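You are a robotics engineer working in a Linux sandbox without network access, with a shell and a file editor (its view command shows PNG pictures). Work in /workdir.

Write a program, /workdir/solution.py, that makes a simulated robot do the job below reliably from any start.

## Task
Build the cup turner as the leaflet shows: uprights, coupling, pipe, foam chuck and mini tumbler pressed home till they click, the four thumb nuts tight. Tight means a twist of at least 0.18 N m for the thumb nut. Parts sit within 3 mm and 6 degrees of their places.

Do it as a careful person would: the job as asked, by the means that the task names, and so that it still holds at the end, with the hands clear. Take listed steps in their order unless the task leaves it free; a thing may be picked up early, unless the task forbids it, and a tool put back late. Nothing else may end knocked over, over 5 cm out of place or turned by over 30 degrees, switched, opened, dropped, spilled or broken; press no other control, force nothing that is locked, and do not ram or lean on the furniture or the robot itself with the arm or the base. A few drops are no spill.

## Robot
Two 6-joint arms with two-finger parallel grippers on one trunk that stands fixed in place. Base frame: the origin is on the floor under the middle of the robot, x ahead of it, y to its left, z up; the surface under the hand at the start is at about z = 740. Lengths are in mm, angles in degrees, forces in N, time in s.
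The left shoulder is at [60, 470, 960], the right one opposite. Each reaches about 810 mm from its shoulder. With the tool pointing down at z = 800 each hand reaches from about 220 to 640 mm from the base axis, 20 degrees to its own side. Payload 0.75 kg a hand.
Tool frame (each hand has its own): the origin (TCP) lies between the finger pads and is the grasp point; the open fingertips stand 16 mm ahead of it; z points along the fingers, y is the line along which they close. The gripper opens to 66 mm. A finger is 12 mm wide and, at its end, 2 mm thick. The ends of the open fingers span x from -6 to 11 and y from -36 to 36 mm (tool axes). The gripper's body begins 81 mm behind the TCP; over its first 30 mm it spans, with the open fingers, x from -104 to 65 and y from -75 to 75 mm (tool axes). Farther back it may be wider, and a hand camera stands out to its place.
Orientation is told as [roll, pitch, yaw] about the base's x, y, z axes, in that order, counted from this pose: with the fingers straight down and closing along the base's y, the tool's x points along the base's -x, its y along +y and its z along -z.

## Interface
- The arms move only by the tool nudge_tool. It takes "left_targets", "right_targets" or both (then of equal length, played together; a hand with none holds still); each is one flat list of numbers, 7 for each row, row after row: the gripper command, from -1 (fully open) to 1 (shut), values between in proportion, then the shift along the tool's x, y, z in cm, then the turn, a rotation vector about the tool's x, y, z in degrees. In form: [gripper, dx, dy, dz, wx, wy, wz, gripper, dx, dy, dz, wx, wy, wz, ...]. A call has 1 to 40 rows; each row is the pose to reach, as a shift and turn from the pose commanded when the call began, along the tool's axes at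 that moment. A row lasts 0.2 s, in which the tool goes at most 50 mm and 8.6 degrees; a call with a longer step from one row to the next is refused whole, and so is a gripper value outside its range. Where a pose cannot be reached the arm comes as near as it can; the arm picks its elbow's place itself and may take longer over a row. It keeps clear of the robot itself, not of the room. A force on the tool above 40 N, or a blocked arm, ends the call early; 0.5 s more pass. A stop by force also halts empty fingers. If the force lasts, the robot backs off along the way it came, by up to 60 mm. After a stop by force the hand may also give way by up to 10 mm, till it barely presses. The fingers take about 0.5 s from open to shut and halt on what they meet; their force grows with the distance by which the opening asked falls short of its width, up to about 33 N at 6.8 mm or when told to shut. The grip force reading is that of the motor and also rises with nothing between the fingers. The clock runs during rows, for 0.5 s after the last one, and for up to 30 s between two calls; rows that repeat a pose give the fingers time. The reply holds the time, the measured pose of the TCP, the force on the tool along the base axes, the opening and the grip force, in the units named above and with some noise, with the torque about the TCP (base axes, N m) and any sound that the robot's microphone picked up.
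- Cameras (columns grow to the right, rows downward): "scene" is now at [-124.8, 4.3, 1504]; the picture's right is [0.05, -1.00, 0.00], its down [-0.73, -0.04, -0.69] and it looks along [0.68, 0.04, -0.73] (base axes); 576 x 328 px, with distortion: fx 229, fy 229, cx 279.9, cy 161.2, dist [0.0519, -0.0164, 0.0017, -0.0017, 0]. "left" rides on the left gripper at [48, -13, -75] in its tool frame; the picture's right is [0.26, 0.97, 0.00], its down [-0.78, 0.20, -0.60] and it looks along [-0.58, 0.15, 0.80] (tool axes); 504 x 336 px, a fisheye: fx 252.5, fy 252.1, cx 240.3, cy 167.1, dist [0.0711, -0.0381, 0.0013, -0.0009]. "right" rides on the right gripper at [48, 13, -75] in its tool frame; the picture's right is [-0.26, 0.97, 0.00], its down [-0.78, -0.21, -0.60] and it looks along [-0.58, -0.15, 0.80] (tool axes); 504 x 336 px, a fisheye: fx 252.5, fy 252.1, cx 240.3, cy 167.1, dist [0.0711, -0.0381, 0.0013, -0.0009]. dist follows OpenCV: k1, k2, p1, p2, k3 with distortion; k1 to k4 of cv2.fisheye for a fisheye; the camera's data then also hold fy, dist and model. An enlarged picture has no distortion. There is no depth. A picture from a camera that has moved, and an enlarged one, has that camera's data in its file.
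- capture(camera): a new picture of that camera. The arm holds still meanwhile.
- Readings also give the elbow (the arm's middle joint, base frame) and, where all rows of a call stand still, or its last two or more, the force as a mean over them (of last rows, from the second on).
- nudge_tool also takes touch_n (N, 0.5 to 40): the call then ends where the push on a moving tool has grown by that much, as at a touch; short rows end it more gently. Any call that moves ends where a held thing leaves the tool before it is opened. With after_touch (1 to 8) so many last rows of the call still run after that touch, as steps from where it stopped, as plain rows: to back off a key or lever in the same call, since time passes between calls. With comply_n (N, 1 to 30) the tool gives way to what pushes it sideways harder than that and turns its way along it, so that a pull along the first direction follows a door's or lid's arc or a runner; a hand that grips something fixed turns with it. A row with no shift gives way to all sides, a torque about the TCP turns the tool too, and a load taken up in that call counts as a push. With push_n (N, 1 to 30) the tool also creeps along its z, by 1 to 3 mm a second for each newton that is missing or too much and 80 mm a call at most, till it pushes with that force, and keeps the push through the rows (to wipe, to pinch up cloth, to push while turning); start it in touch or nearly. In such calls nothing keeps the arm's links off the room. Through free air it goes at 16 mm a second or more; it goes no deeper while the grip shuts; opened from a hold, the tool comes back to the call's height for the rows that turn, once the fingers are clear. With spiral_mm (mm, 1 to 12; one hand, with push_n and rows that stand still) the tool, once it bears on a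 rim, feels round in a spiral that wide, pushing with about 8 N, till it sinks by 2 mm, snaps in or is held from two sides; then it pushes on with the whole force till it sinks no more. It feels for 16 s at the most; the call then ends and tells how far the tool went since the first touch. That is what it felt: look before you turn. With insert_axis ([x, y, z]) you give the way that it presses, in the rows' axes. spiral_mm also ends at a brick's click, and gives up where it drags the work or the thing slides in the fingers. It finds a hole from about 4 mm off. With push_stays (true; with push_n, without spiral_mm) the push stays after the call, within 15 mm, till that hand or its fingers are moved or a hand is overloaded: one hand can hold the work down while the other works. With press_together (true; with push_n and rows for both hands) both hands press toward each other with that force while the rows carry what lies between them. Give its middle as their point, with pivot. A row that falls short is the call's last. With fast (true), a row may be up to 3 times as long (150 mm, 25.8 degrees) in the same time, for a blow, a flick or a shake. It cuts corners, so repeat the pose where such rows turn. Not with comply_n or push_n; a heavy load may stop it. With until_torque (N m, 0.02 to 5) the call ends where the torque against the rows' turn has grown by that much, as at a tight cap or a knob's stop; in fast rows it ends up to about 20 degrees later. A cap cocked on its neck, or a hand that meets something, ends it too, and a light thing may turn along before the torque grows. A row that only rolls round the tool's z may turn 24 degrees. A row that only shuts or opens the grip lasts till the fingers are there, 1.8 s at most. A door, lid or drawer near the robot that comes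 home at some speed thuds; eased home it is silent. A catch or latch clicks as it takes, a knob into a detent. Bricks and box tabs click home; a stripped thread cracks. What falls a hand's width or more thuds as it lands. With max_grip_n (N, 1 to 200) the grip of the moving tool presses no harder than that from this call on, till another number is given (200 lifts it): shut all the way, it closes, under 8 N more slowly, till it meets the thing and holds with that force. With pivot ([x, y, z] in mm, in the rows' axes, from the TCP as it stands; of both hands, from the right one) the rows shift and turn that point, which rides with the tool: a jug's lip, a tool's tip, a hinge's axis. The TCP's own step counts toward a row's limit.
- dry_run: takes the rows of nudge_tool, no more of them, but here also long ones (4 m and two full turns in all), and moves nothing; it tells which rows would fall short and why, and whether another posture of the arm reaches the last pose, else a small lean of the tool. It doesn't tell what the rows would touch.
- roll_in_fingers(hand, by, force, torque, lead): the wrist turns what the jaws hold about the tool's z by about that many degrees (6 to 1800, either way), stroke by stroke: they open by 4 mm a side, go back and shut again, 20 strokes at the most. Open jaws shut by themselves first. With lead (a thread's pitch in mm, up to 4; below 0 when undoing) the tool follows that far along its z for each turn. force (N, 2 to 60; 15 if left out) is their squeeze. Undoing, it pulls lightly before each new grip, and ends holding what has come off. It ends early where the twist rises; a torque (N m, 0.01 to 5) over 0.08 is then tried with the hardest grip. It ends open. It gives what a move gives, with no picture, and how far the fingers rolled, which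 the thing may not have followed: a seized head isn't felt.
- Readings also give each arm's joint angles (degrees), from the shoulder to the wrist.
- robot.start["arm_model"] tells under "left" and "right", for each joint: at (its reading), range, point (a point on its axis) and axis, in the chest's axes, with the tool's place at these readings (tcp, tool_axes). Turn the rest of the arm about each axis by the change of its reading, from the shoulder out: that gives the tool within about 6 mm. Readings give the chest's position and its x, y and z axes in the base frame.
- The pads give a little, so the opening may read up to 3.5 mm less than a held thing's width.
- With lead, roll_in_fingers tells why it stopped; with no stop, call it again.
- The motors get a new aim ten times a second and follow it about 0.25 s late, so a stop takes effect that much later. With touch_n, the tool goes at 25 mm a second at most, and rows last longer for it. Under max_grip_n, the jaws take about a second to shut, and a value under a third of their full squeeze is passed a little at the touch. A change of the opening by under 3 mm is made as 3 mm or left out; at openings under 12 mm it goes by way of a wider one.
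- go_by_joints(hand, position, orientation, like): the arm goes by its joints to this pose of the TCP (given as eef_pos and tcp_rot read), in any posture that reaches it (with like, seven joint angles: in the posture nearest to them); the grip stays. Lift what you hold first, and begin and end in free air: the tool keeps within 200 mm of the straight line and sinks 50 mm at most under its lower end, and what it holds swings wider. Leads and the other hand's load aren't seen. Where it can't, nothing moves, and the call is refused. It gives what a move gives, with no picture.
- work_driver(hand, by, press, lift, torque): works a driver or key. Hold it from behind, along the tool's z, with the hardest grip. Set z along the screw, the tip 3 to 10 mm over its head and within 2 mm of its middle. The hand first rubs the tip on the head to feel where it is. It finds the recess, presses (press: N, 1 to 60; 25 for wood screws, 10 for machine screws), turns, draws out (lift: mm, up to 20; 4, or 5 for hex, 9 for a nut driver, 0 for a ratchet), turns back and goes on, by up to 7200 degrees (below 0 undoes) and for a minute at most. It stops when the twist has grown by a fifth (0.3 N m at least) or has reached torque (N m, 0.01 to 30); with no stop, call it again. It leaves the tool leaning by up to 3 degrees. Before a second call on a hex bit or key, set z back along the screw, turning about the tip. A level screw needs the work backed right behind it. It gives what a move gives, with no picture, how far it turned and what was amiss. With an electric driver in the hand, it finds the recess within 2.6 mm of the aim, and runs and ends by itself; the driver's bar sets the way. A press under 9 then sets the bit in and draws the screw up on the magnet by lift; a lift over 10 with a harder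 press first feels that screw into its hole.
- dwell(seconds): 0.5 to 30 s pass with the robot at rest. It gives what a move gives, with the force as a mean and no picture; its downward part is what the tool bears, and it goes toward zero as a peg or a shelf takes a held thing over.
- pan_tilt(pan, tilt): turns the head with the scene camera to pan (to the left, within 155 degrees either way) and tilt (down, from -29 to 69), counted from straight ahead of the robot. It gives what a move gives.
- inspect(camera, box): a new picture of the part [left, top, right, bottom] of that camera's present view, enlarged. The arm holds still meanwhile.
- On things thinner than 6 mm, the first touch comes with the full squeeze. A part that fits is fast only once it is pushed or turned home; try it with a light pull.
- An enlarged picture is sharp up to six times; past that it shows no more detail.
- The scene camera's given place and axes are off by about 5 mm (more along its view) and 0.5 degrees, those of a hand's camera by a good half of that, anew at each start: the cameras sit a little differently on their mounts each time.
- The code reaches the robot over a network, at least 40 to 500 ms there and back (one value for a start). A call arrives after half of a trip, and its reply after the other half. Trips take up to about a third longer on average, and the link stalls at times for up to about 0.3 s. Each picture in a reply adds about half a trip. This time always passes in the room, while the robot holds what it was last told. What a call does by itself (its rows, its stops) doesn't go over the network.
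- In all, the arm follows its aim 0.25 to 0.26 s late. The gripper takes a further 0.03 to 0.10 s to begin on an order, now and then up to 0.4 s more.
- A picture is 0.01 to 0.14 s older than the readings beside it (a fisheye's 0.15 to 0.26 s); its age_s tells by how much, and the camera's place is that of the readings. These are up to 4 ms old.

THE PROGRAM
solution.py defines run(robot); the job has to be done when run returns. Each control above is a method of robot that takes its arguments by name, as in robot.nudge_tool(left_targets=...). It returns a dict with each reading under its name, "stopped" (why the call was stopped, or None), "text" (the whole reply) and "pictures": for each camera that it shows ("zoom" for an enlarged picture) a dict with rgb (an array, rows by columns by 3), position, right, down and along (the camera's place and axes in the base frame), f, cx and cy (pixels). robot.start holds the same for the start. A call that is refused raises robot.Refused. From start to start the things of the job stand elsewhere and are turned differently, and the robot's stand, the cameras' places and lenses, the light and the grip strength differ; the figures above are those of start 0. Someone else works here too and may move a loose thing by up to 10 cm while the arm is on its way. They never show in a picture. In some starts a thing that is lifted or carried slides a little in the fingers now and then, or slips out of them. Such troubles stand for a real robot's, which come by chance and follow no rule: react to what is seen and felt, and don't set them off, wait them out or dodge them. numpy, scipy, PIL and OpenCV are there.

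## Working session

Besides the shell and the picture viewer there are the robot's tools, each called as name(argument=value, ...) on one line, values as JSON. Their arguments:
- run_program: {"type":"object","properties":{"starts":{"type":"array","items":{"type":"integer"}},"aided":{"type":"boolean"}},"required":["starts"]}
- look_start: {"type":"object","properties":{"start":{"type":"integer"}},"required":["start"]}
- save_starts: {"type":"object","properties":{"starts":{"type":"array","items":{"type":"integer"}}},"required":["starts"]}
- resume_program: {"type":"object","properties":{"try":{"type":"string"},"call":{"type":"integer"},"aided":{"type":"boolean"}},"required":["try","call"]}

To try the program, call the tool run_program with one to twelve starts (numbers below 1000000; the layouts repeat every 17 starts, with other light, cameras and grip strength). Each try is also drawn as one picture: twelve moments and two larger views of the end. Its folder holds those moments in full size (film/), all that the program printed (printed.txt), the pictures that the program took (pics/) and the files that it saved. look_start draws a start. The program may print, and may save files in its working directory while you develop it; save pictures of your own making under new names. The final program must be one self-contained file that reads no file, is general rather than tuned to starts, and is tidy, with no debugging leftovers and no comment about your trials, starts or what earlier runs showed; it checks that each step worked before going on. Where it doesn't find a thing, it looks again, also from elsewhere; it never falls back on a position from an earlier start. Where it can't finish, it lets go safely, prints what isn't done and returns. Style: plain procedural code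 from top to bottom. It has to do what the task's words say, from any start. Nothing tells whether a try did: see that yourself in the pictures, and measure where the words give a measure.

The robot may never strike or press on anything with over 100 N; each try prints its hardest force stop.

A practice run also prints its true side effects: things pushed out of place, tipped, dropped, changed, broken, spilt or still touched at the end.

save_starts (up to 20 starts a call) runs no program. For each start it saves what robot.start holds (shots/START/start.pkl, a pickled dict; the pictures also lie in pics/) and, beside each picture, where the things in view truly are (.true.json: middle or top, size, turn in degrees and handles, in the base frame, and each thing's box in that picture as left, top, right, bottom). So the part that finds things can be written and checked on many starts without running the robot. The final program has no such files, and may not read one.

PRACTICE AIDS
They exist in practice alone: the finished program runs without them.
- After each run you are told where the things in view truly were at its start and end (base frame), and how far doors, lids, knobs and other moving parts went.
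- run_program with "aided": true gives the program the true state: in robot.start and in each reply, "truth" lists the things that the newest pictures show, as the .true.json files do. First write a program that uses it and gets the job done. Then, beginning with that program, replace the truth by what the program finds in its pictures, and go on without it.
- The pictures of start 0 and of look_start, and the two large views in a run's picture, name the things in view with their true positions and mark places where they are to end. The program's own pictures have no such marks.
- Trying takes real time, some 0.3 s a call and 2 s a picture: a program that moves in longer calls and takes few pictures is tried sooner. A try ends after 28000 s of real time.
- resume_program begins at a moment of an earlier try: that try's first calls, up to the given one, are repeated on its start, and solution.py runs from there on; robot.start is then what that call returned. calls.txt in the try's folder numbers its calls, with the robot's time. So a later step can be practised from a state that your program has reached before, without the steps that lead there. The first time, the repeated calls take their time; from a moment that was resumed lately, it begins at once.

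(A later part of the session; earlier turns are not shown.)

View /workdir/runs/043_start58/film.png

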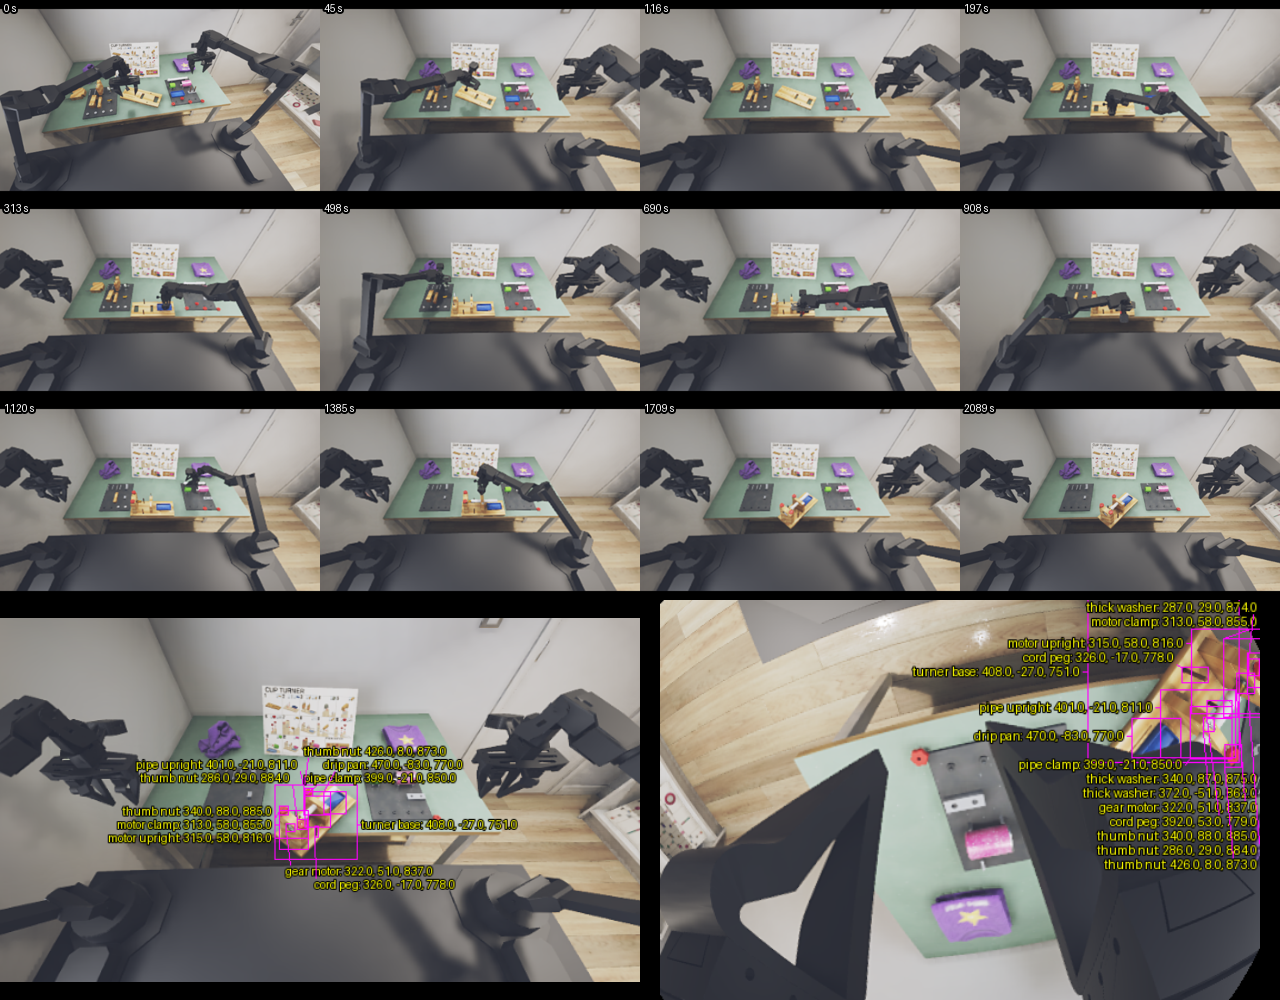

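```bash
cd /workdir; grep -nE "PRINT|heard|=== SEAT|station|set_aside|press_home" runs/043_start64/log.txt | cut -c1-200 | awk '!/station/ || prev !~ /SEAT/ {print} {prev=$0}' | head -90
```

```text
94:[51 94s] === SEAT 0 cord peg
101:[64 158s] station [450.4 160.5 739.4] base [450.4 160.5 739.4] -90
138:[105 256s] === SEAT 1 cord peg
171:[137 344s] === SEAT 2 drip pan
219:[178 432s] === SEAT 3 motor upright
224:[181 444s] PRINT Setback: the motor upright is not where it was.
228:[191 454s] station [448.5 159.8 739.4] base [448.5 159.8 739.4] -90
259:[230 528s]   >> nudge_tool None ['heard: snap']
263:[233 533s] === SEAT 4 pipe upright
285:[253 564s]   >> nudge_tool None ['heard: snap']
289:[256 568s] === SEAT 5 motor
316:[277 603s] === SEAT 6 motor clamp
347:[302 644s] === SEAT 7 washer
370:[321 675s] === SEAT 8 washer
396:[340 705s] === SEAT 9 thumb nut
480:[426 944s] === SEAT 10 thumb nut
568:[511 1195s] === SEAT 11 coupling
592:[536 1243s]   >> nudge_tool None ['heard: snap']
596:[540 1249s] === SEAT 12 pipe
600:[547 1264s] PRINT Setback: the tumbler was not reached, as something is in the hand's way.
604:[557 1272s] station [446.5 161.6 739.4] base [446.5 161.6 739.4] -92
607:[559 1281s]   set_aside tumbler [ 638.7 -252.6  781.3]
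616:[573 1312s]   set_aside tumbler [ 453.3 -379.6  766.8]
656:[627 1418s] PRINT Setback: no clear way was found.
666:[651 1460s]   press_home pipe owed 1
679:[669 1487s]   press_home motor upright owed 1
691:[685 1509s]   press_home pipe upright owed 1
700:[704 1540s]   press_home coupling owed 1
705:[705 1540s] PRINT Setback: the pipe is not home.
728:[735 1593s]   >> nudge_tool None ['heard: snap']
732:[739 1599s] === SEAT 13 pipe clamp
761:[767 1643s] === SEAT 14 washer
784:[788 1677s] === SEAT 15 washer
809:[807 1708s] === SEAT 16 thumb nut
867:[869 1862s] === SEAT 17 thumb nut
874:[881 1883s] station [454.5  89.3 739.4] base [454.5  89.3 739.4] -90
939:[960 2081s] === SEAT 18 foam chuck
941:[960 2081s] PRINT Setback: no grip on the foam chuck leads to its place.
942:[963 2105s] station [476.   82.  739.4] base [452.   89.4 739.4] -90
948:[975 2122s] station [476.   82.  739.4] base [467.2  83.6 739.4] -92
954:[987 2139s] station [476.   82.  739.4] base [467.   83.5 739.4] -92
960:[998 2155s] station [476.   82.  739.4] base [467.8  82.6 739.4] -92
966:[1009 2171s] station [476.   82.  739.4] base [468.7  82.4 739.4] -92
972:[1020 2186s] station [476.   82.  739.4] base [469.3  83.5 739.4] -92
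978:[1032 2202s] station [476.   82.  739.4] base [469.2  84.3 739.4] -92
984:[1043 2217s] station [476.   82.  739.4] base [470.9  84.1 739.4] -92
1023:[1083 2307s]   >> nudge_tool None ['heard: snap']
1027:[1087 2313s] === SEAT 19 tumbler
1060:[1123 2383s] PRINT Setback: the tumbler did not go in.
1089:[1156 2444s] PRINT Setback: the tumbler did not go in.
1116:[1187 2500s] PRINT Setback: the tumbler did not go in.
1157:[1246 2607s]   press_home tumbler owed 1
1163:[1257 2625s]   press_home motor upright owed 1
1168:[1266 2639s]   press_home pipe upright owed 1
1177:[1286 2674s]   press_home coupling owed 1
1180:[1287 2674s] PRINT Setback: the base is not where it was.
1181:[1287 2674s] PRINT FAILED seat 19 tumbler it failed 4 times
```

View /workdir/runs/043_start64/film.png

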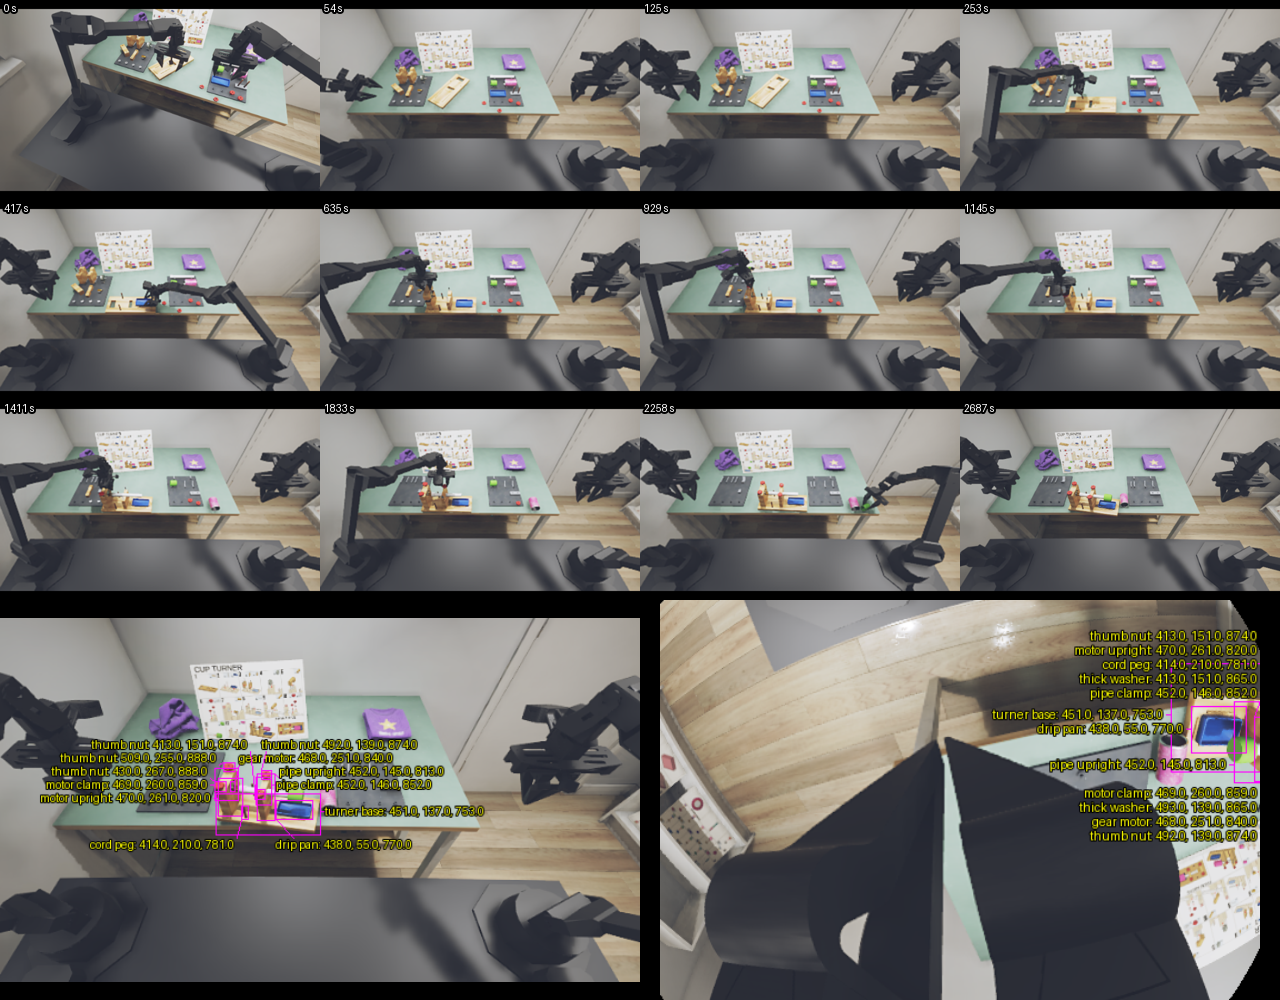

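```bash
cd /workdir; sed -n 1027,1181p runs/043_start64/log.txt | cut -c1-215
```

```text
[1087 2313s] === SEAT 19 tumbler
[1087 2313s] station [470.7  85.  739.4] base [470.7  85.  739.4] -92
[1087 2313s] PLAN tumbler right w 54 firm here tcp [ 441.2 -379.6  775.7] z [0.01, -0.0, -1.0] x [-1.0, -0.0, -0.01] 1.2s
[1090 2322s]   #377 tumbler right sc 0.53 su 2 [ 0.6 -2.7  1.1 -0.5  1.8  0. ] 0.4s
[1091 2324s]   settle 1 [-0.3  0.   0.1 -0.   0.1 -0.1]
[1093 2327s]   settle 1 [-0.   0.6  0.1 -0.   0.2  0. ]
[1094 2328s]   shut tcp [ 442.3 -381.8  777.3] F [-1.  -0.2 -0.2] M [0.0, 0.03, 0.0] w 52.6 g 33.4
[1095 2330s] PLAN tumbler right w 54 firm seat tcp [462.7  -4.1 849. ] z [0.5, -0.02, -0.87] x [-0.04, -1.0, 0.0] 2.0s
[1102 2347s]   hold_down tcp [478.5 211.  893. ] F [ 3.6 -1.3 19.4] M [0.08, 0.12, -0.04] w 1.8 g 0.4
[1103 2347s]   #378 base+ right sc 0.50 su 1 [-0.5 -1.3  0.2  0.3 -0.1  0.1] 0.5s
[1104 2347s]   #379 base+ scene sc 0.49 su 0 [-0.  -0.7 -0.1  0.1  0.2 -0.1] 0.9s
[1104 2347s]   #381 tumbler right+scene sc 0.61 su 2 [ 0.1  0.7 -0.1  0.4 -0.2 -0.8] 0.7s
[1104 2347s]   held seen True [  -0.7   -2.2   17.9 -164.8   -1.3   -0.1]
[1107 2353s]   settle 3 [ 0.3  1.4 -0.1  0.1 -0.4 -0.2]
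[1108 2353s]   #382 base+ right sc 0.50 su 0 [-0.2 -0.2 -0.2 -0.  -0.1  0.1] 0.8s
[1109 2353s]   #383 base+ scene sc 0.47 su 0 [ 0.1 -0.5 -0.1  0.   0.1 -0.4] 0.7s
[1109 2353s]   #385 tumbler right+scene sc 0.45 su 0 [-0.1 -0.4  0.1 -0.3 -0.  -0.4] 0.4s
[1109 2353s]   #387 tumbler right+scene sc 0.45 su 0 [-0.1 -0.4  0.1 -0.3 -0.  -0.4] 0.5s
[1109 2353s]   held seen True [  -0.1   -2.1   17.7 -164.8   -1.5    0.7]
[1110 2358s]   push n2 f0 miss [ 1.1 -3.7 -3.2 -0.7  0.5 -0.6] tcp [460.9 -82.  846.4] F [-5.  -9.9  1.1] help [478.5 211.2 893. ] [ 2.3 -1.1 19.5]
[1111 2361s]   push n13 f4 miss [-0.6 -1.6 -4.3 -0.4  0.1  0.1] tcp [459.7 -82.7 845. ] F [ 5.8  2.7 -3.8] help [478.4 211.1 893. ] [ 1.6  2.  21.5]
[1112 2362s]   push n2 f4 miss [-0.7 -1.8 -1.4 -0.4  0.5 -0.2] tcp [459.5 -82.1 847.9] F [-1.7 -8.5 -4.2] help [478.5 211.1 892.9] [ 2.6  3.6 23.1]
[1113 2366s]   push n13 f8 miss [-0.6 -1.1 -3.2 -0.4  0.  -0.3] tcp [459.3 -82.1 846. ] F [ 5.2 -2.7 -2.2] help [478.5 211.  893. ] [ 1.3  6.9 22.2]
[1114 2367s]   push n2 f8 miss [ 0.  -2.5 -2.4 -0.2  0.2 -0.3] tcp [460.  -82.1 846.7] F [ -1.  -14.2  -2.5] help [478.5 211.1 892.9] [-0.1  7.  22. ]
[1115 2370s]   push n13 f12 miss [-1.  -0.6 -3.7 -0.5  0.1 -0.1] tcp [459.1 -81.7 845.6] F [ 5.3 -6.1 -2.6] help [478.5 210.9 892.9] [-0.1  9.2 24.3]
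[1116 2372s]   push n2 f12 miss [-1.6 -2.5 -3.8 -0.2  0.5 -0.2] tcp [458.6 -81.7 845.3] F [ -0.9 -15.4  -3.4] help [478.5 211.  892.9] [-0.3 10.2 24.2]
[1117 2375s]   push n13 f16 miss [-0.6 -0.3 -4.5 -0.2  0.2 -0.2] tcp [459.4 -81.1 844.6] F [ 5.3 -9.3 -2.8] help [478.5 210.8 893. ] [ 2.  13.2 22.4]
[1118 2376s]   push n2 f16 miss [-1.5 -2.6 -3.8  0.   0.4 -0.3] tcp [458.5 -81.2 845.1] F [  0.3 -17.8  -3.4] help [478.5 210.8 893. ] [-1.1 14.4 19. ]
[1119 2378s]   push n2 f20 miss [-0.6 -2.4 -3.6 -0.2  0.1 -0.1] tcp [459.6 -81.2 845.5] F [ -1.5 -24.8   0.2] help [478.5 210.7 893. ] [-1.6 15.9 20.3]
[1120 2379s]   push n2 f24 miss [-1.2 -2.2 -3.5 -0.1  0.3 -0.3] tcp [458.8 -80.9 845.5] F [ -1.5 -28.7  -1.6] help [478.5 210.5 892.9] [ 3.3 18.4 22.6]
[1121 2380s]   push n2 f28 miss [-1.4 -1.9 -2.9 -0.2  0.4  0.2] tcp [459.1 -80.4 846.2] F [ -5.1 -33.8  -2.5] help [477.4 204.4 893.1] [ 4.8 14.2 20.8]
[1122 2381s]   work_in left 75.9 tcp [459.6 -80.8 846.1] F [ 1.1  1.7 -0.1] M [-0.17, 0.04, -0.06] w 52.3 g 31.4
[1123 2383s]   back_out tcp [460.6 -88.3 848.3] F [ 0.5 -0.3 -1.6] M [0.09, -0.01, 0.04] w 52.3 g 32.1
[1123 2383s] PRINT Setback: the tumbler did not go in.
[1126 2387s] PLAN tumbler right w 54 firm seat tcp [459.4  -5.4 845.7] z [0.86, -0.02, -0.5] x [-0.02, -1.0, 0.01] 1.9s
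[1134 2404s]   hold_down tcp [477.1 210.2 893. ] F [ 3.7 -2.6 23.2] M [0.09, 0.17, -0.04] w 1.8 g 0.1
[1135 2404s]   #388 base+ right sc 0.55 su 2 [ 0.4 -1.2 -1.5 -0.1  0.2 -0.1] 0.7s
[1136 2404s]   #389 base+ scene sc 0.49 su 0 [-0.2  0.9  0.2  0.   0.1 -0.1] 0.8s
[1136 2404s]   #391 tumbler right+scene sc 0.46 su 2 [ 1.  -1.  -0.4 -0.5  0.  -0.6] 0.8s
[1136 2404s]   #393 tumbler right+scene sc 0.46 su 0 [ 1.  -1.  -0.4 -0.6  0.  -0.6] 1.1s
[1136 2404s]   held seen True [   0.9   -2.2   18.6 -164.8   -1.1    1.7]
[1139 2412s]   settle 3 [-0.1  0.1  0.1 -0.2 -0.2  0.3]
[1140 2412s]   #394 base+ right sc 0.54 su 3 [ 0.6  0.3 -2.2 -0.4 -0.  -0.1] 0.7s
[1141 2412s]   #395 base+ scene sc 0.49 su 1 [-0.4  1.5 -0.2 -0.   0.2  0.1] 0.7s
[1141 2412s]   #397 tumbler right+scene sc 0.44 su 0 [-0.1 -0.2  0.1 -0.1  0.1 -0.3] 0.8s
[1141 2412s]   #399 tumbler right+scene sc 0.44 su 0 [-0.  -0.1  0.1 -0.   0.1 -0.2] 0.6s
[1141 2412s]   held seen True [   1.1   -2.2   18.4 -164.8   -1.2    2.1]
[1142 2417s]   push n2 f0 miss [ 0.  -2.8 -2.1 -0.3  0.4 -0.2] tcp [456.5 -81.9 843.3] F [-2.9 -5.6  1.6] help [477.  210.4 893. ] [ 3.9 -2.8 22.1]
[1143 2418s]   push n2 f0 miss [ 1.3 -4.4 -2.6 -0.7  0.  -0.4] tcp [457.6 -81.2 843.1] F [ -5.6 -10.3   1.2] help [477.  210.5 893. ] [ 3.6 -1.1 21.5]
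[1144 2422s]   push n13 f4 miss [-0.1 -1.5 -2.4 -0.2  0.2 -0.1] tcp [456.4 -81.7 842.9] F [ 4.3  1.9 -3.6] help [477.  210.3 893. ] [ 2.   3.  22.7]
[1145 2423s]   push n2 f4 miss [-0.2 -2.4 -2.1 -0.2  0.4 -0.2] tcp [456.3 -81.6 843.2] F [-1.2 -8.2 -1.6] help [477.  210.3 893. ] [ 1.5  3.3 23.5]
[1146 2426s]   push n13 f8 miss [-1.8 -0.7 -2.3 -0.1  0.5 -0.1] tcp [454.7 -81.3 843. ] F [ 2.4 -3.8 -4. ] help [476.9 210.3 892.9] [ 1.1  5.6 22.9]
[1147 2428s]   push n2 f8 miss [-0.1 -2.2 -2.2 -0.4  0.2 -0.2] tcp [456.4 -81.  843.3] F [ -2.8 -13.3   1.9] help [477.  210.4 892.9] [ 1.9  6.2 23.4]
[1148 2431s]   push n13 f12 miss [-0.5 -0.9 -3.6 -0.1  0.4 -0.2] tcp [455.9 -80.9 841.7] F [ 2.8 -8.7 -2.9] help [476.9 210.2 893. ] [-0.2  9.1 21.5]
[1149 2432s]   push n2 f12 miss [ 0.  -2.6 -2.1 -0.3  0.3 -0.2] tcp [456.5 -81.  843.3] F [ -1.1 -17.5  -3.3] help [476.9 210.2 893. ] [-2.4 11.  20.2]
[1150 2436s]   push n13 f16 miss [-1.5 -0.7 -3.2  0.   0.6 -0.2] tcp [455.  -80.7 842. ] F [  4.1 -11.2  -3.7] help [476.9 210.  893. ] [-0.2 13.4 20.5]
[1151 2437s]   push n2 f16 miss [-0.8 -2.3 -3.4 -0.2  0.4 -0.4] tcp [455.5 -80.5 841.9] F [ -3.7 -24.8   2.5] help [477.  209.9 893. ] [-2.  15.2 18.3]
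[1152 2438s]   push n2 f20 miss [-0.5 -2.6 -3.8 -0.1  0.5 -0.4] tcp [455.8 -80.6 841.5] F [ -1.9 -25.7  -3.3] help [477.1 209.8 892.9] [ 3.4 13.6 26.5]
[1153 2440s]   push n2 f24 miss [-0.6 -2.3 -3.4 -0.3  0.5 -0.2] tcp [455.9 -80.4 842. ] F [ -0.8 -27.8  -3.2] help [477.6 209.3 892.9] [ 3.2 17.2 25.6]
[1154 2441s]   push n2 f28 miss [ 0.2 -2.4 -2.6 -0.1  0.5 -0.4] tcp [456.5 -80.3 842.6] F [  0.3 -28.4  -4.5] help [477.5 209.  892.9] [ 1.5 20.3 24.9]
[1155 2442s]   work_in left 76.0 tcp [456.7 -80.8 842.3] F [-1.6 -1.7 -1.1] M [-0.07, 0.01, 0.08] w 52.2 g 31.6
[1156 2444s]   back_out tcp [457.  -87.  844.6] F [ 0.7  1.6 -0.8] M [0.01, 0.02, 0.01] w 52.2 g 31.5
[1156 2444s] PRINT Setback: the tumbler did not go in.
[1159 2447s] PLAN tumbler right w 54 firm seat tcp [463.   -5.3 848.1] z [0.5, -0.0, -0.87] x [-0.01, -1.0, -0.0] 2.2s
[1167 2466s]   hold_down tcp [478.3 210.1 892.9] F [ 6.  -2.9 19.9] M [0.06, 0.11, -0.03] w 2.2 g 1.3
[1168 2466s]   #400 base+ right sc 0.52 su 2 [-0.8  2.1  0.3  0.2 -0.2  0.3] 0.4s
[1169 2466s]   #401 base+ scene sc 0.45 su 0 [-0.2 -0.6 -0.1  0.1  0.2 -0.3] 0.4s
[1169 2466s]   #403 tumbler right+scene sc 0.63 su 1 [-0.1 -0.7 -0.1 -0.1 -0.  -0.3] 0.4s
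[1169 2466s]   held seen True [   1.9   -2.1   18.4 -164.8   -1.4    2.5]
[1171 2470s]   settle 2 [-0.2  0.8 -0.3  0.3  0.   0.1]
[1172 2470s]   #404 base+ right sc 0.52 su 0 [-0.  -0.5 -0.  -0.1 -0.   0. ] 0.8s
[1173 2470s]   #405 base+ scene sc 0.47 su 0 [-0.3  0.1 -0.2 -0.   0.1 -0.3] 0.9s
[1173 2470s]   #407 tumbler right+scene sc 0.48 su 1 [ 0.2 -0.5  0.2 -0.3  0.  -0.6] 0.7s
[1173 2470s]   #409 tumbler right+scene sc 0.48 su 1 [ 0.2 -0.5  0.3 -0.3  0.  -0.5] 1.0s
[1173 2470s]   held seen True [   2.4   -2.3   18.2 -164.8   -1.8    3.4]
[1174 2475s]   push n2 f0 miss [ 1.3 -3.7 -0.7 -0.3  0.4 -0.3] tcp [461.6 -80.1 849.3] F [-5.3 -8.9  1.4] help [478.1 210.4 892.9] [ 3.7 -2.9 20.2]
[1175 2479s]   push n13 f4 miss [-0.6 -1.2 -2.6 -0.4 -0.  -0.3] tcp [459.6 -80.2 847.5] F [ 5.   3.1 -2.4] help [478.1 210.3 892.9] [ 2.9  1.  20.5]
[1176 2480s]   push n2 f4 miss [-1.  -2.4 -1.8 -0.1  0.1 -0.3] tcp [459.2 -80.1 848. ] F [ 0.4 -4.5 -4. ] help [478.1 210.3 892.9] [ 2.7  2.4 20.9]
[1177 2484s]   push n13 f8 miss [ 0.7 -0.8 -2.4 -0.4 -0.  -0.1] tcp [461.  -79.9 847.7] F [ 4.8 -3.1 -4.8] help [478.1 210.3 892.9] [ 2.9  3.8 23.3]
[1178 2485s]   push n2 f8 miss [ 0.9 -2.2 -1.7 -0.2  0.2 -0.3] tcp [461.1 -79.6 848.2] F [ -1.4 -15.5  -4.1] help [478.1 210.4 892.8] [ 0.7  5.6 21.9]
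[1179 2488s]   push n13 f12 miss [-0.3 -0.9 -2.8 -0.4 -0.  -0.4] tcp [459.8 -79.4 847.3] F [ 5.5 -5.3 -2.3] help [478.  210.3 892.9] [ 0.7  8.2 21.1]
[1180 2490s]   push n2 f12 miss [ 0.7 -2.5 -1.2 -0.1  0.2 -0.3] tcp [460.9 -79.4 848.6] F [ -2.  -18.1  -4.4] help [478.  210.4 892.9] [ 1.1  8.3 21.1]
[1181 2493s]   push n13 f16 miss [-0.9 -0.7 -2.7 -0.3 -0.  -0.2] tcp [459.4 -79.1 847.3] F [ 5.8 -8.1 -4.1] help [477.9 210.  892.9] [ 1.7 11.6 22.4]
[1182 2494s]   push n2 f16 miss [-0.5 -2.4 -3.1 -0.3 -0.  -0.4] tcp [459.6 -79.  846.9] F [ -5.1 -25.1  -0.5] help [477.9 210.1 892.9] [ 2.9 12.  22.5]
[1183 2495s]   push n2 f20 miss [-0.2 -2.1 -2.9 -0.3  0.1 -0.5] tcp [459.9 -78.6 847.1] F [ -1.5 -27.7  -3.9] help [478.1 209.9 892.8] [ 3.6 13.4 25.9]
[1184 2497s]   push n2 f24 miss [ 0.7 -2.  -1.3 -0.3  0.1 -0. ] tcp [461.2 -78.1 848.7] F [ -3.1 -32.8  -2.7] help [478.1 209.8 892.8] [ 2.6 17.8 22.5]
[1185 2498s]   push n1 f28 miss [ 1.4 -2.  -0.2 -0.   0.1 -0.3] tcp [461.7 -77.6 849.5] F [ -3.2 -33.6  -1.8] help [478.4 209.2 892.8] [ 5.3 19.9 25.8]
[1186 2499s]   work_in left 75.3 tcp [462.1 -78.5 849.4] F [ 3.   3.4 -0.8] M [-0.1, 0.06, -0.03] w 52.2 g 31.6
[1187 2500s]   back_out tcp [460.6 -84.6 849.8] F [ 2.7  4.1 -0.6] M [-0.14, 0.07, -0.08] w 52.2 g 31.5
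[1187 2500s] PRINT Setback: the tumbler did not go in.
[1190 2504s] PLAN tumbler right w 54 firm seat tcp [459.4  -3.1 846. ] z [0.87, 0.01, -0.5] x [0.01, -1.0, 0.01] 1.9s
[1198 2522s]   hold_down tcp [476.7 211.2 892.9] F [ 5.8 -3.1 22.5] M [0.06, 0.17, -0.05] w 1.9 g 0.8
[1199 2522s]   #410 base+ right sc 0.49 su 1 [ 0.1 -0.7 -1.5  0.   0.1 -0.2] 0.7s
[1200 2522s]   #411 base+ scene sc 0.47 su 1 [-0.2  0.9  0.2 -0.1  0.2  0. ] 0.8s
[1200 2522s]   #413 tumbler right+scene sc 0.43 su 2 [ 0.3 -1.  -0.5 -0.5 -0.1 -0.1] 0.8s
[1200 2522s]   #415 tumbler right+scene sc 0.43 su 1 [ 0.3 -1.  -0.5 -0.5 -0.  -0.1] 0.9s
[1200 2522s]   held seen True [   3.5   -2.1   18.5 -164.8   -1.2    3.8]
[1202 2529s]   settle 2 [ 0.  -0.3 -0.1  0.1 -0.1 -0.1]
[1203 2529s]   #416 base+ right sc 0.55 su 2 [ 0.3  0.3 -1.8 -0.3  0.  -0. ] 0.8s
[1204 2529s]   #417 base+ scene sc 0.50 su 1 [-0.5  1.1 -0.   0.   0.2  0. ] 0.8s
[1204 2529s]   #419 tumbler right+scene sc 0.45 su 1 [ 0.4  0.1 -0.4 -0.7  0.   0.1] 0.8s
[1204 2529s]   #421 tumbler right+scene sc 0.45 su 1 [ 0.4  0.1 -0.4 -0.6  0.   0.1] 1.0s
[1204 2529s]   held seen True [   3.4   -2.1   19.  -164.8   -0.2    4. ]
[1205 2534s]   push n2 f0 miss [ 1.1 -1.8  0.1 -0.1  0.4 -0.2] tcp [457.3 -78.7 845.9] F [-2.6 -8.   2.3] help [476.5 211.4 892.9] [ 5.2 -1.4 21.2]
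[1206 2535s]   push n2 f0 miss [ 3.1 -4.8 -1.2 -0.4  0.2 -0.7] tcp [459.  -78.4 844.8] F [ -4.8 -10.9   3. ] help [476.5 211.5 892.8] [ 5.8 -1.9 21.2]
[1207 2538s]   push n13 f4 miss [ 0.5 -1.4 -2.2 -0.2  0.5 -0.2] tcp [456.7 -78.8 843.6] F [ 2.8  0.1 -4.3] help [476.5 211.3 892.9] [ 1.7  3.3 22.2]
[1208 2540s]   push n2 f4 miss [ 1.1 -2.4 -2.2 -0.2  0.4 -0.4] tcp [457.2 -78.6 843.7] F [ -3.1 -13.3   1.5] help [476.5 211.4 892.8] [ 2.6  2.4 21. ]
[1209 2543s]   push n13 f8 miss [-0.3 -1.  -2.  -0.3  0.5 -0.2] tcp [455.9 -78.6 844. ] F [ 3.9 -3.1 -3.4] help [476.4 211.3 892.9] [-0.7  6.6 21. ]
[1210 2544s]   push n1 f8 miss [ 0.2 -2.4 -2.  -0.2  0.1 -0.2] tcp [456.4 -78.5 843.8] F [ -2.1 -15.6   1.8] help [476.4 211.4 892.8] [-0.6  7.4 19.9]
[1211 2548s]   push n13 f12 miss [-1.4 -0.9 -2.4 -0.2  0.4 -0.1] tcp [454.9 -78.4 843.4] F [ 4.7 -6.4 -4.7] help [476.3 211.3 892.9] [ 3.9  7.  23.9]
[1212 2549s]   push n2 f12 miss [-0.8 -2.  -2.6 -0.3  0.3 -0.1] tcp [455.6 -77.9 843.3] F [ -5.  -21.8   1.7] help [476.3 211.4 892.9] [ 5.4  7.4 24.5]
[1213 2552s]   push n13 f16 miss [-0.8 -1.  -3.6 -0.   0.5 -0.1] tcp [455.6 -77.9 842.1] F [ 4.9 -9.6 -3.6] help [476.2 211.2 892.9] [ 2.3 11.9 20.7]
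[1214 2554s]   push n2 f16 miss [-0.3 -2.3 -1.9 -0.5  0.3 -0.1] tcp [456.1 -77.7 844.2] F [ -2.5 -24.5  -1. ] help [476.2 211.3 892.9] [ 2.7 12.9 21.6]
[1215 2555s]   push n1 f20 miss [-0.1 -2.1 -3.2 -0.   0.4 -0.4] tcp [456.  -77.3 842.4] F [ -3.4 -28.1   2.1] help [476.2 211.3 892.9] [ 5.7 14.2 22.7]
[1216 2556s]   push n2 f24 miss [-0.2 -2.3 -3.4 -0.4  0.5 -0.2] tcp [456.1 -77.1 842.7] F [ -0.7 -30.   -3.7] help [476.2 211.2 892.8] [ 3.5 16.4 24.5]
[1217 2557s]   push n2 f28 miss [ 0.3 -1.6 -2.4 -0.3  0.4 -0.1] tcp [456.7 -76.2 843.6] F [ -0.5 -28.5  -2.9] help [473.1 202.2 893.4] [ 5.2 11.4 18.2]
[1218 2558s]   push n2 f28 miss [-33.9  37.8   2.9   0.6   0.1   6.1] tcp [428.  -34.4 848. ] F [-1.7 -7.4  0.1] help [452.2 173.1 878.1] [ 1.3 -1.1  2.2]
[1219 2561s]   push n7 f28 miss [-22.7  20.7   0.4   0.8   0.4   3.3] tcp [438.2  -9.6 845.1] F [ -6.8 -23.5   2.5] help [447.7 166.3 874.2] [ 2.8 12.9 16.5]
[1220 2562s]   push n5 f28 miss [-20.4  18.5   1.4   0.9   0.5   2.7] tcp [440.8  13.2 845.9] F [ -9.  -29.4   2.7] help [448.  165.8 874. ] [ 5.7 18.4 22.3]
[1221 2564s]   work_in left -14.9 tcp [441.   12.4 844.8] F [ 1.2  2.4 -1.1] M [0.04, -0.05, -0.03] w 52.2 g 31.6
[1234 2590s]   hold_down tcp [470.2 215.4 869.2] F [ 4.7 -4.2 16.8] M [0.07, 0.25, -0.03] w 1.8 g 0.0
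[1235 2591s]   push n2 f0 miss [-0.4 -1.2 -1.5 -0.3 -0.2  0.3] tcp [466.1 -48.9 853.9] F [-5.9 -4.5  0.7] help [470.1 215.2 869.1] [ 3.4 -2.7 16.7]
[1236 2593s]   push n2 f0 miss [ 0.1 -0.2 -0.2 -0.1  0.1 -0.1] tcp [466.8 -44.2 855.1] F [-5.1 -4.8  0.1] help [470. 215. 869.] [ 3.6 -3.  16.6]
[1237 2594s]   push n2 f0 miss [ 1.  -1.4 -1.1 -0.5 -0.1  0.2] tcp [467.8 -40.4 854.2] F [-6.2 -5.3 -0.1] help [469.9 214.9 869. ] [ 3.2 -3.3 15.9]
[1238 2595s]   push n2 f0 miss [ 1.  -0.1 -0.8  0.   0.1 -0.2] tcp [467.9 -35.6 854.4] F [-5.1 -3.6  0.2] help [470.  215.  868.7] [ 3.5 -3.4 15.1]
[1239 2596s]   push n2 f0 miss [-0.2 -1.7 -0.8 -0.3 -0.1  0.1] tcp [466.8 -32.2 854.4] F [-5.  -5.5  0. ] help [469.9 215.  868.7] [ 3.4 -2.7 15.2]
[1240 2598s]   push n2 f0 miss [-0.7  0.7  0.2 -0.1  0.1  0.2] tcp [466.6 -26.6 855.4] F [-5.6 -5.1  0.9] help [469.8 214.9 868.7] [ 3.8 -3.4 14.3]
[1241 2599s]   push n2 f0 miss [ 0.2 -1.6 -1.1 -0.4 -0.   0.1] tcp [467.6 -23.2 854.2] F [-5.7 -5.5  0. ] help [469.8 214.9 868.7] [ 2.7 -2.8 14. ]
[1242 2600s]   push n2 f0 miss [-0.9  0.2 -0.4 -0.3  0.1 -0.1] tcp [466.7 -18.4 854.8] F [-6.2 -5.8  0.3] help [469.8 214.9 868.7] [ 4.  -2.2 14. ]
[1243 2601s]   work_in left -11.2 tcp [467.  -19.4 854.5] F [-1.3 -0.3 -1.1] M [0.02, -0.05, 0.03] w 2.4 g 0.1
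[1246 2607s]   press_home tumbler owed 1
[1251 2617s]   push n2 f0 miss [ 0.9 -1.1 -0.8  0.  -0.   0.1] tcp [478.6 209.3 895.7] F [ 1.5 -0.4  1.9]
[1252 2618s]   push n2 f0 miss [ 1.4 -0.3 -1.2 -0.1 -0.   0.1] tcp [479.  210.1 889.5] F [ 0.5 -0.9  2.6]
[1253 2619s]   push n2 f0 miss [ 0.4  0.3 -2.5 -0.   0.   0. ] tcp [478.  210.6 882. ] F [1.5 0.6 1.5]
[1254 2620s]   push n2 f0 miss [ 0.5  0.2 -2.  -0.   0.   0.1] tcp [478.2 210.5 875. ] F [ 0.4 -0.6  2.4]
[1255 2621s]   work_in left -10.1 tcp [478.2 210.6 874.9] F [-2.6  0.6 -0.6] M [0.02, -0.08, 0.01] w 1.8 g 0.0
[1257 2625s]   press_home motor upright owed 1
[1261 2631s]   push n2 f0 miss [-0.2  0.5 -3.   0.2  0.  -0.1] tcp [473.5  93.8 878.6] F [ 0.7 -0.1  1.7]
[1262 2633s]   push n2 f0 miss [-0.8  1.3 -3.4  0.3  0.2 -0.1] tcp [472.9  94.5 870.2] F [-0.1  0.9  2.4]
[1263 2634s]   push n2 f0 miss [-1.   1.4 -4.6  0.4  0.4 -0.1] tcp [472.8  94.6 860.5] F [-2.5  2.1  1.3]
[1264 2635s]   work_in left -11.2 tcp [473.   94.3 860.5] F [ 0.6 -0.5 -1.4] M [0.07, -0.03, 0.01] w 1.8 g 0.0
[1266 2639s]   press_home pipe upright owed 1
[1276 2660s]   hold_down tcp [472.5 213.6 868.4] F [ 0.4 -0.6  9.5] M [0.01, 0.06, 0.01] w 1.6 g 0.1
[1277 2661s]   push n2 f0 miss [-1.4 -1.6 -1.1 -0.2 -0.1  0.1] tcp [465.1 -55.  850.6] F [-6.4 -4.3  0.8] help [472.4 213.6 868.3] [ 1.6 -1.  11.2]
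[1278 2662s]   push n2 f0 miss [-1.2 -1.3 -0.4 -0.3 -0.3  0. ] tcp [465.3 -51.3 851.3] F [-6.3 -5.2  0.4] help [472.4 213.6 868.2] [ 1.3 -0.8 10.9]
[1279 2664s]   push n2 f0 miss [-1.6 -0.2  0.1 -0.1 -0.1  0. ] tcp [465.1 -46.6 851.7] F [-5.5 -4.3  0.4] help [472.4 213.5 868.2] [ 0.6 -0.9 12.2]
[1280 2665s]   push n2 f0 miss [-0.6 -1.3 -0.5 -0.5 -0.1  0.2] tcp [466.3 -42.9 851.2] F [-5.7 -5.   0.5] help [472.4 213.5 868.2] [ 1.1 -1.3 11.1]
[1281 2666s]   push n2 f0 miss [-2.3 -0.3  0.7  0.1  0.3  0.1] tcp [464.9 -38.3 852.2] F [-5.2 -4.  -0.2] help [472.4 213.5 868.2] [ 0.5 -1.8 12. ]
[1282 2667s]   push n2 f0 miss [-0.4 -0.9 -0.8 -0.3 -0.1  0. ] tcp [466.7 -34.1 850.7] F [-7.2 -4.4  0. ] help [472.4 213.5 868.2] [ 1.3 -1.2 11.2]
[1283 2668s]   work_in left -8.3 tcp [466.7 -33.8 850.7] F [ 5.4  3.9 -0.3] M [-0.12, 0.11, 0.02] w 2.4 g 0.0
[1286 2674s]   press_home coupling owed 1
[1287 2674s]   #422 base+ right sc 0.15 su 5 [-2.6 -2.7 -0.9  0.3  0.1 -0.3] 0.8s
[1287 2674s]   #423 base+ right sc 0.15 su 1 [-2.5 -3.2  0.1  0.1 -0.1 -1.2] 0.6s
[1287 2674s] PRINT Setback: the base is not where it was.
[1287 2674s] PRINT FAILED seat 19 tumbler it failed 4 times
```

```bash
cd /workdir; cat src/i_grips.py
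```

```text
# ---------------------------------------------------------------- choosing grips

STANDOFF = 45.0
LEEWAY = 0.6 + 0.25 * GRIPPER[:, 3]


def grips_at(point, closing, width, depth, best, spread=180, firm=True, cost=0.0, pad=FINGER_X):
    """Grips that close along an axis at a point, with the fingertips some depth past it. They come from the best
    direction or up to spread degrees beside it; only firm ones will do for fitting the part."""
    grips = []
    for angle, side in itertools.product(range(-min(spread, 165), spread + 1, 15), SIDES):
        ahead = spin(closing, angle) @ best
        R = np.c_[np.cross(side * closing, ahead), side * closing, ahead]
        grips.append(dict(tool=pose(R, point - R @ [pad, 0, FINGER_TIP - depth]), width=width, firm=firm, slack=0, cost=cost + abs(angle) / 60))
    return grips


def clamp_grips(half, height, beside):
    return (grips_at((0, 0, height - 5), X, 2 * half, 3, -Z, 60)
            + grips_at((0, beside, height / 2), X, 2 * half, 4, -Z, firm=False)
            + [grip for y in (beside, 42) for grip in grips_at((0, y, height / 2), Z, height, 4, -Y, 135, False)])


def upright_grips(half, groove):
    """Across its thickness or, for when it lies flat, at a corner beside the groove, where it swings upright as it is lifted."""
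    corners = [dict(grip, swings=True) for s in SIDES
               for grip in grips_at((s * (half - 3), 24.7 + groove / 2, AXIS_HEIGHT - 3), Y, 50.6 - groove, 3, -unit(s * X + Z), 45, False, 1)]
    return grips_at((0, 0, 57), X, 2 * half, 3, -Z, 45) + grips_at((0, 28, 39), X, 2 * half, 4, -Y, firm=False) + corners


def rod_grips(radius, places, depth, spread=45, **options):
    """Grips across a round part. Those from which the hand's camera faces its open end are better."""
    return [dict(grip, cost=grip["cost"] + 0.3 * k + 3 * (grip["tool"][2, 0] < 0))
            for k, z in enumerate(places) for grip in grips_at((0, 0, z), Y, 2 * radius, depth, X, spread, **options)]


GRIPS = {
    "base": [grip for x, s, (beside, deep) in itertools.product((PIPE_X, MOTOR_X), SIDES, ((0, 11), (-4, 7), (4, 7)))
             for grip in grips_at((x + beside, s * 47.7, BASE_TOP - deep), Y, 34.6, 0, -Z, 45, cost=abs(x) / 4.5 + abs(beside) / 2)]
            + grips_at((-150.7, 0, BASE_TOP - 10), X, 18.6, 2, -Z, 45, cost=28),
    "cord peg": grips_at((0, 0, 60), Y, 8, 8, -Z, 90) + grips_at((0, 0, 50), Y, 8, 2.5, X, 15, False, 1),
    "drip pan": grips_at((0, 0, 11), Y, 56, 2, -Z, 45) + grips_at((0, 0, 8), Y, 56, 2, Z, 45, False)
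                + grips_at((42, 0, 9), Y, 56, 2, -X, 90, False),
    "motor upright": upright_grips(16, 14.1),
    "pipe upright": upright_grips(10, 11.2),
    "motor": grips_at((-14, 0, 11), Z, 22, 5, X, 45) + rod_grips(25, [11], 6, 180, firm=False),
    "motor clamp": clamp_grips(16, 36, 34),
    "pipe clamp": clamp_grips(10, 22, 24),
    "washer": grips_at((0, 0, 1.5), Y, 16.4, 3.5, -Z, 15) + grips_at((0, 0, 1.5), Y, 16.4, 0.3, -Z, 0, cost=2),
    "thumb nut": grips_at((0, 0, 12), Y, 27, 9, -Z, 0, pad=0) + grips_at((0, 0, 12), Y, 27, 3, -Z, firm=False)
                 + grips_at((0, 0, 12), X, 31, 3, -Z, firm=False, cost=1) + grips_at((0, 0, 2), X, 16, 2.2, Z, 60, False, 1),
    "coupling": rod_grips(9, [12], 5) + rod_grips(7.5, [28], 3.5) + rod_grips(9, [12], 3, 180, firm=False),
    "pipe": rod_grips(13.3, [10], 6) + rod_grips(10.7, [122, 140, 100, 45, 174], 6, firm=False),
    "foam chuck": rod_grips(22, [22], 7) + rod_grips(22, [20], 5, 180, firm=False),
    "tumbler": rod_grips(27, [56, 41], 7) + rod_grips(27, [63, 19], 5, 180, firm=False),
}


# Where along a part two hands can meet to hand it over.
DIVIDES = {"cord peg": (35, 25), "pipe": (92, 66), "thumb nut": (5.6,)}


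def symmetries(kind):
    count = SYMMETRY.get(kind, 1)
    turns = turn(Z, np.arange(count) * 360 / count)
    return np.r_[turns, turns @ turn(X, 180, MODELS[kind]["middle"])] if kind in ("cord peg", "washer") else turns


def open_width(grip):
    return min(grip["width"] + 14, 66)


def fits_part(kind, grip):
    """Whether the open gripper can come to a grip without meeting the part itself."""
    centres = apply(grip["tool"] @ shift(np.outer([0, 10, 20, 35], -Z)), gripper_points(open_width(grip)))
    return (distance(MODELS[kind], centres) - GRIPPER[:, 3] > 0.5 * LEEWAY).all()


GRIPS = {kind: [grip for grip in grips if fits_part(kind, grip)] for kind, grips in GRIPS.items()}


def new_grips(thing):
    """The grips to choose from. Each time that none of them would do, they may come a little closer to all limits."""
    return [dict(grip, slack=min(thing["cornered"], 2)) for grip in GRIPS[thing["kind"]]]


def present_grip(thing):
    """The grip as it has turned out. As it is there already, it may come a little closer to all limits than a new one."""
    return dict(thing["grip"], tool=inverse(thing["in hand"]), slack=2)


def tool_costs(hand, tools, grips, way_out, things, divide=None):
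    """How awkward it is for a hand to come to the tool pose of each grip and leave by a way, or the reverse; infinite where it can't.
    Where two hands meet, each keeps to its side of y = divide."""
    openings, slack = np.repeat([(open_width(grip), grip["slack"]) for grip in grips], len(tools) // len(grips), 0).T
    costs = np.zeros(len(tools)) if divide is not None else (angle_between(tools[:, :3, 2], -Z) / 40) ** 2
    room, leeway = np.full(len(tools), 20.0), np.full(len(tools), 4.0)
    checks = [(0, 0), (STANDOFF, 0), (0, 1), (10, 0), (25, 0), (0, 0.01), (0, 0.25), (0, 0.6)]
    k = np.arange(len(tools))
    for back, out in checks:
        if len(k):
            room[k] = np.minimum(room[k], joint_room(joints_for(hand, shift(out * way_out) @ tools[k] @ shift(0, 0, -back))) + slack[k])
            k = k[room[k] > 0]
    for back, out in checks:
        points = GRIPPER[:, :3] + GRIPPER[:, 4:] * Y * (openings[k, None, None] - 10 * bool(out))
        centres = apply(shift(out * way_out) @ tools[k] @ shift(0, 0, -back), points)
        gap = gaps(centres, GRIPPER[:, 3], things, 20)
        if divide is not None:
            gap = np.minimum(gap, np.sign(SHOULDERS[hand][1]) * (centres[..., 1] - divide) - GRIPPER[:, 3])
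        leeway[k] = np.minimum(leeway[k], ((gap + slack[k, None]) / LEEWAY).min(1, initial=4))
        k = k[leeway[k] > 0.9]
    costs[k] += 4 / leeway[k] - 1 + 12 / (room[k] + 3)
    return np.where(np.isin(np.arange(len(tools)), k), costs, np.inf)


def grip_costs(hand, thing, grips, place):
    """For each grip, the least cost of it with the thing at a place, and the tool's pose for that. Poses that have failed are shunned."""
    tools = place["pose"] @ symmetries(thing["kind"]) @ np.array([grip["tool"] for grip in grips])[:, None]
    flat = tools.reshape(-1, 4, 4)
    costs = tool_costs(hand, flat, grips, place["way out"], standing_things(thing), place.get("divide"))
    for failed in thing["failed"]:
        costs += 6 * (norm(to_vector(inverse(failed) @ flat)) < 25)
    costs = (costs + np.abs(joints_for(hand, flat) - joints(hand)).max(1) / 300).reshape(tools.shape[:2])
    return costs.min(1) + [grip["cost"] / 2 for grip in grips], tools[np.arange(len(grips)), costs.argmin(1)]


def free_spots(thing):
    """Level places on the table or the base with room for a thing: for both hands, for each, and some more of each sort."""
    base, size = the("base"), np.sort(MODELS[thing["kind"]]["high"] - MODELS[thing["kind"]]["low"])[-1] / 2
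    grid = np.array(list(itertools.product(np.arange(world["front"] + size + 20, 700, 12), np.arange(-500, 600, 12), [world["table"]])))
    if size < 20:
        grid = np.r_[grid, apply(base["pose"], list(itertools.product(range(-100, 150, 8), (-53, 53), [BASE_TOP])))]
    things = standing_things(thing)
    ring = np.c_[arc((0, 0), size + 2, 0, 330, 12), np.full(12, 7.5)]
    grid = grid[gaps(grid[:, None] + np.r_[ring, ring * [0.5, 0.5, 1]], 0, things, 10).min(1) > 3]
    heights = np.array([30, 60, 100, 140.0])
    room = gaps(grid[:, None] + heights[:, None] * Z, 0.5 * heights + 5, things, 20).min(1)
    reaches = np.array([norm((grid - SHOULDERS[hand])[:, :2]) for hand in HANDS]).T
    spots = []
    for limits in ((550, 570), (430, 2000), (2000, 430), (540, 660), (680, 540)) * 3 * bool(len(grid)):
        crowding = np.sum([norm(grid - spot) < 30 for spot in spots], 0)
        spots.append(grid[np.argmin(np.maximum(reaches - limits, 0).max(1) - np.minimum(0.5 * room, 4 * room) + 1e3 * crowding + 0.02 * reaches.sum(1))])
    return spots


def stopovers(thing):
    """Places where a thing can change grips, in lots of rising effort: in the air between the hands, or set down."""
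    kind, model = thing["kind"], MODELS[thing["kind"]]
    if kind in DIVIDES and (kind != "thumb nut" or thing["pose"][2, 2] < 0.9):
        yield [{"pose": shift(world["front"] + inward, 0, world["table"] + 200) @ turn(X, a) @ shift(0, 0, -z), "way out": 10 * Z,
                "divide": 0, "cost": 3 - inward / 30} for inward in (90, 40, -10) for a in (90, -90) for z in DIVIDES[kind]]
    spots = free_spots(thing)
    for rests, some in ((RESTS[kind][:1], spots[:5]), (RESTS[kind][1:], spots[:3]), (RESTS[kind][:1], spots[5:])):
        lot = []
        for spot, R in itertools.product(some, rest_orientations(kind, 30, rests)):
            low = apply(R, model["hull"] - model["middle"])[:, 2].min() - 3 * (kind == "washer")
            lot.append(dict(pose=shift(spot - low * Z) @ R @ shift(-model["middle"]), cost=1, **{"way out": 25 * Z}))
        yield lot


def lying_place(thing):
    return thing.get("stopover") or {"pose": thing["pose"], "way out": thing.get("way out", 25 * Z)}


def easiest_grip(thing):
    """The hand, the grip and the tool's pose with which a thing is best taken where it lies, or None."""
    grips = new_grips(thing)
    costs, tools = zip(*[grip_costs(hand, thing, grips, lying_place(thing)) for hand in HANDS])
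    h, g = np.unravel_index(np.argmin(costs), np.shape(costs))
    return (HANDS[h], grips[g], tools[h][g]) if np.isfinite(costs[h][g]) else None


def plan(thing, seat):
    """The next leg of the best way to bring a thing to its seat: a hand, its grip, and the place and tool pose
    at which that hand takes the thing or, if it holds it already, to which it brings it."""
    holder = holder_of(thing)
    grips = new_grips(thing) + ([present_grip(thing)] if holder else [])
    unfit = np.where([grip["firm"] for grip in grips], 0, np.inf)
    here, places, costs, tools = lying_place(thing), [], [], []
    for lot in itertools.chain([[here, seat]], stopovers(thing)):
        for place in lot:
            options = [grip_costs(hand, thing, grips, place) for hand in HANDS]
            places.append(place), costs.append([option[0] for option in options]), tools.append([option[1] for option in options])
        reach = np.array(costs)
        bring = np.full(reach.shape, np.inf)
        bring[1] = reach[1] + unfit
        for _ in range(4):
            take = (reach + bring.min(0))[..., :len(GRIPS[thing["kind"]])]
            for k, place in enumerate(places[2:], 2):
                onward = take[k].min(1)
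                bring[k] = reach[k] + 6 + place["cost"] + (onward[::-1, None] if "divide" in place else onward.min())
        if holder and "divide" not in here:
            h = HANDS.index(holder)
            k = bring[:, h, -1].argmin()
            if np.isfinite(bring[k, h, -1]):
                return holder, grips[-1], places[k], tools[k][h][-1]
        else:
            take[0, [hand == holder for hand in HANDS]] = np.inf
            h, g = np.unravel_index(take[0].argmin(), take[0].shape)
            if np.isfinite(take[0, h, g]):
                return HANDS[h], grips[g], here, tools[0][h][g]
    thing["cornered"] += 1
    raise OutOfReach(f"no grip on the {thing['kind']} leads to its place")
```

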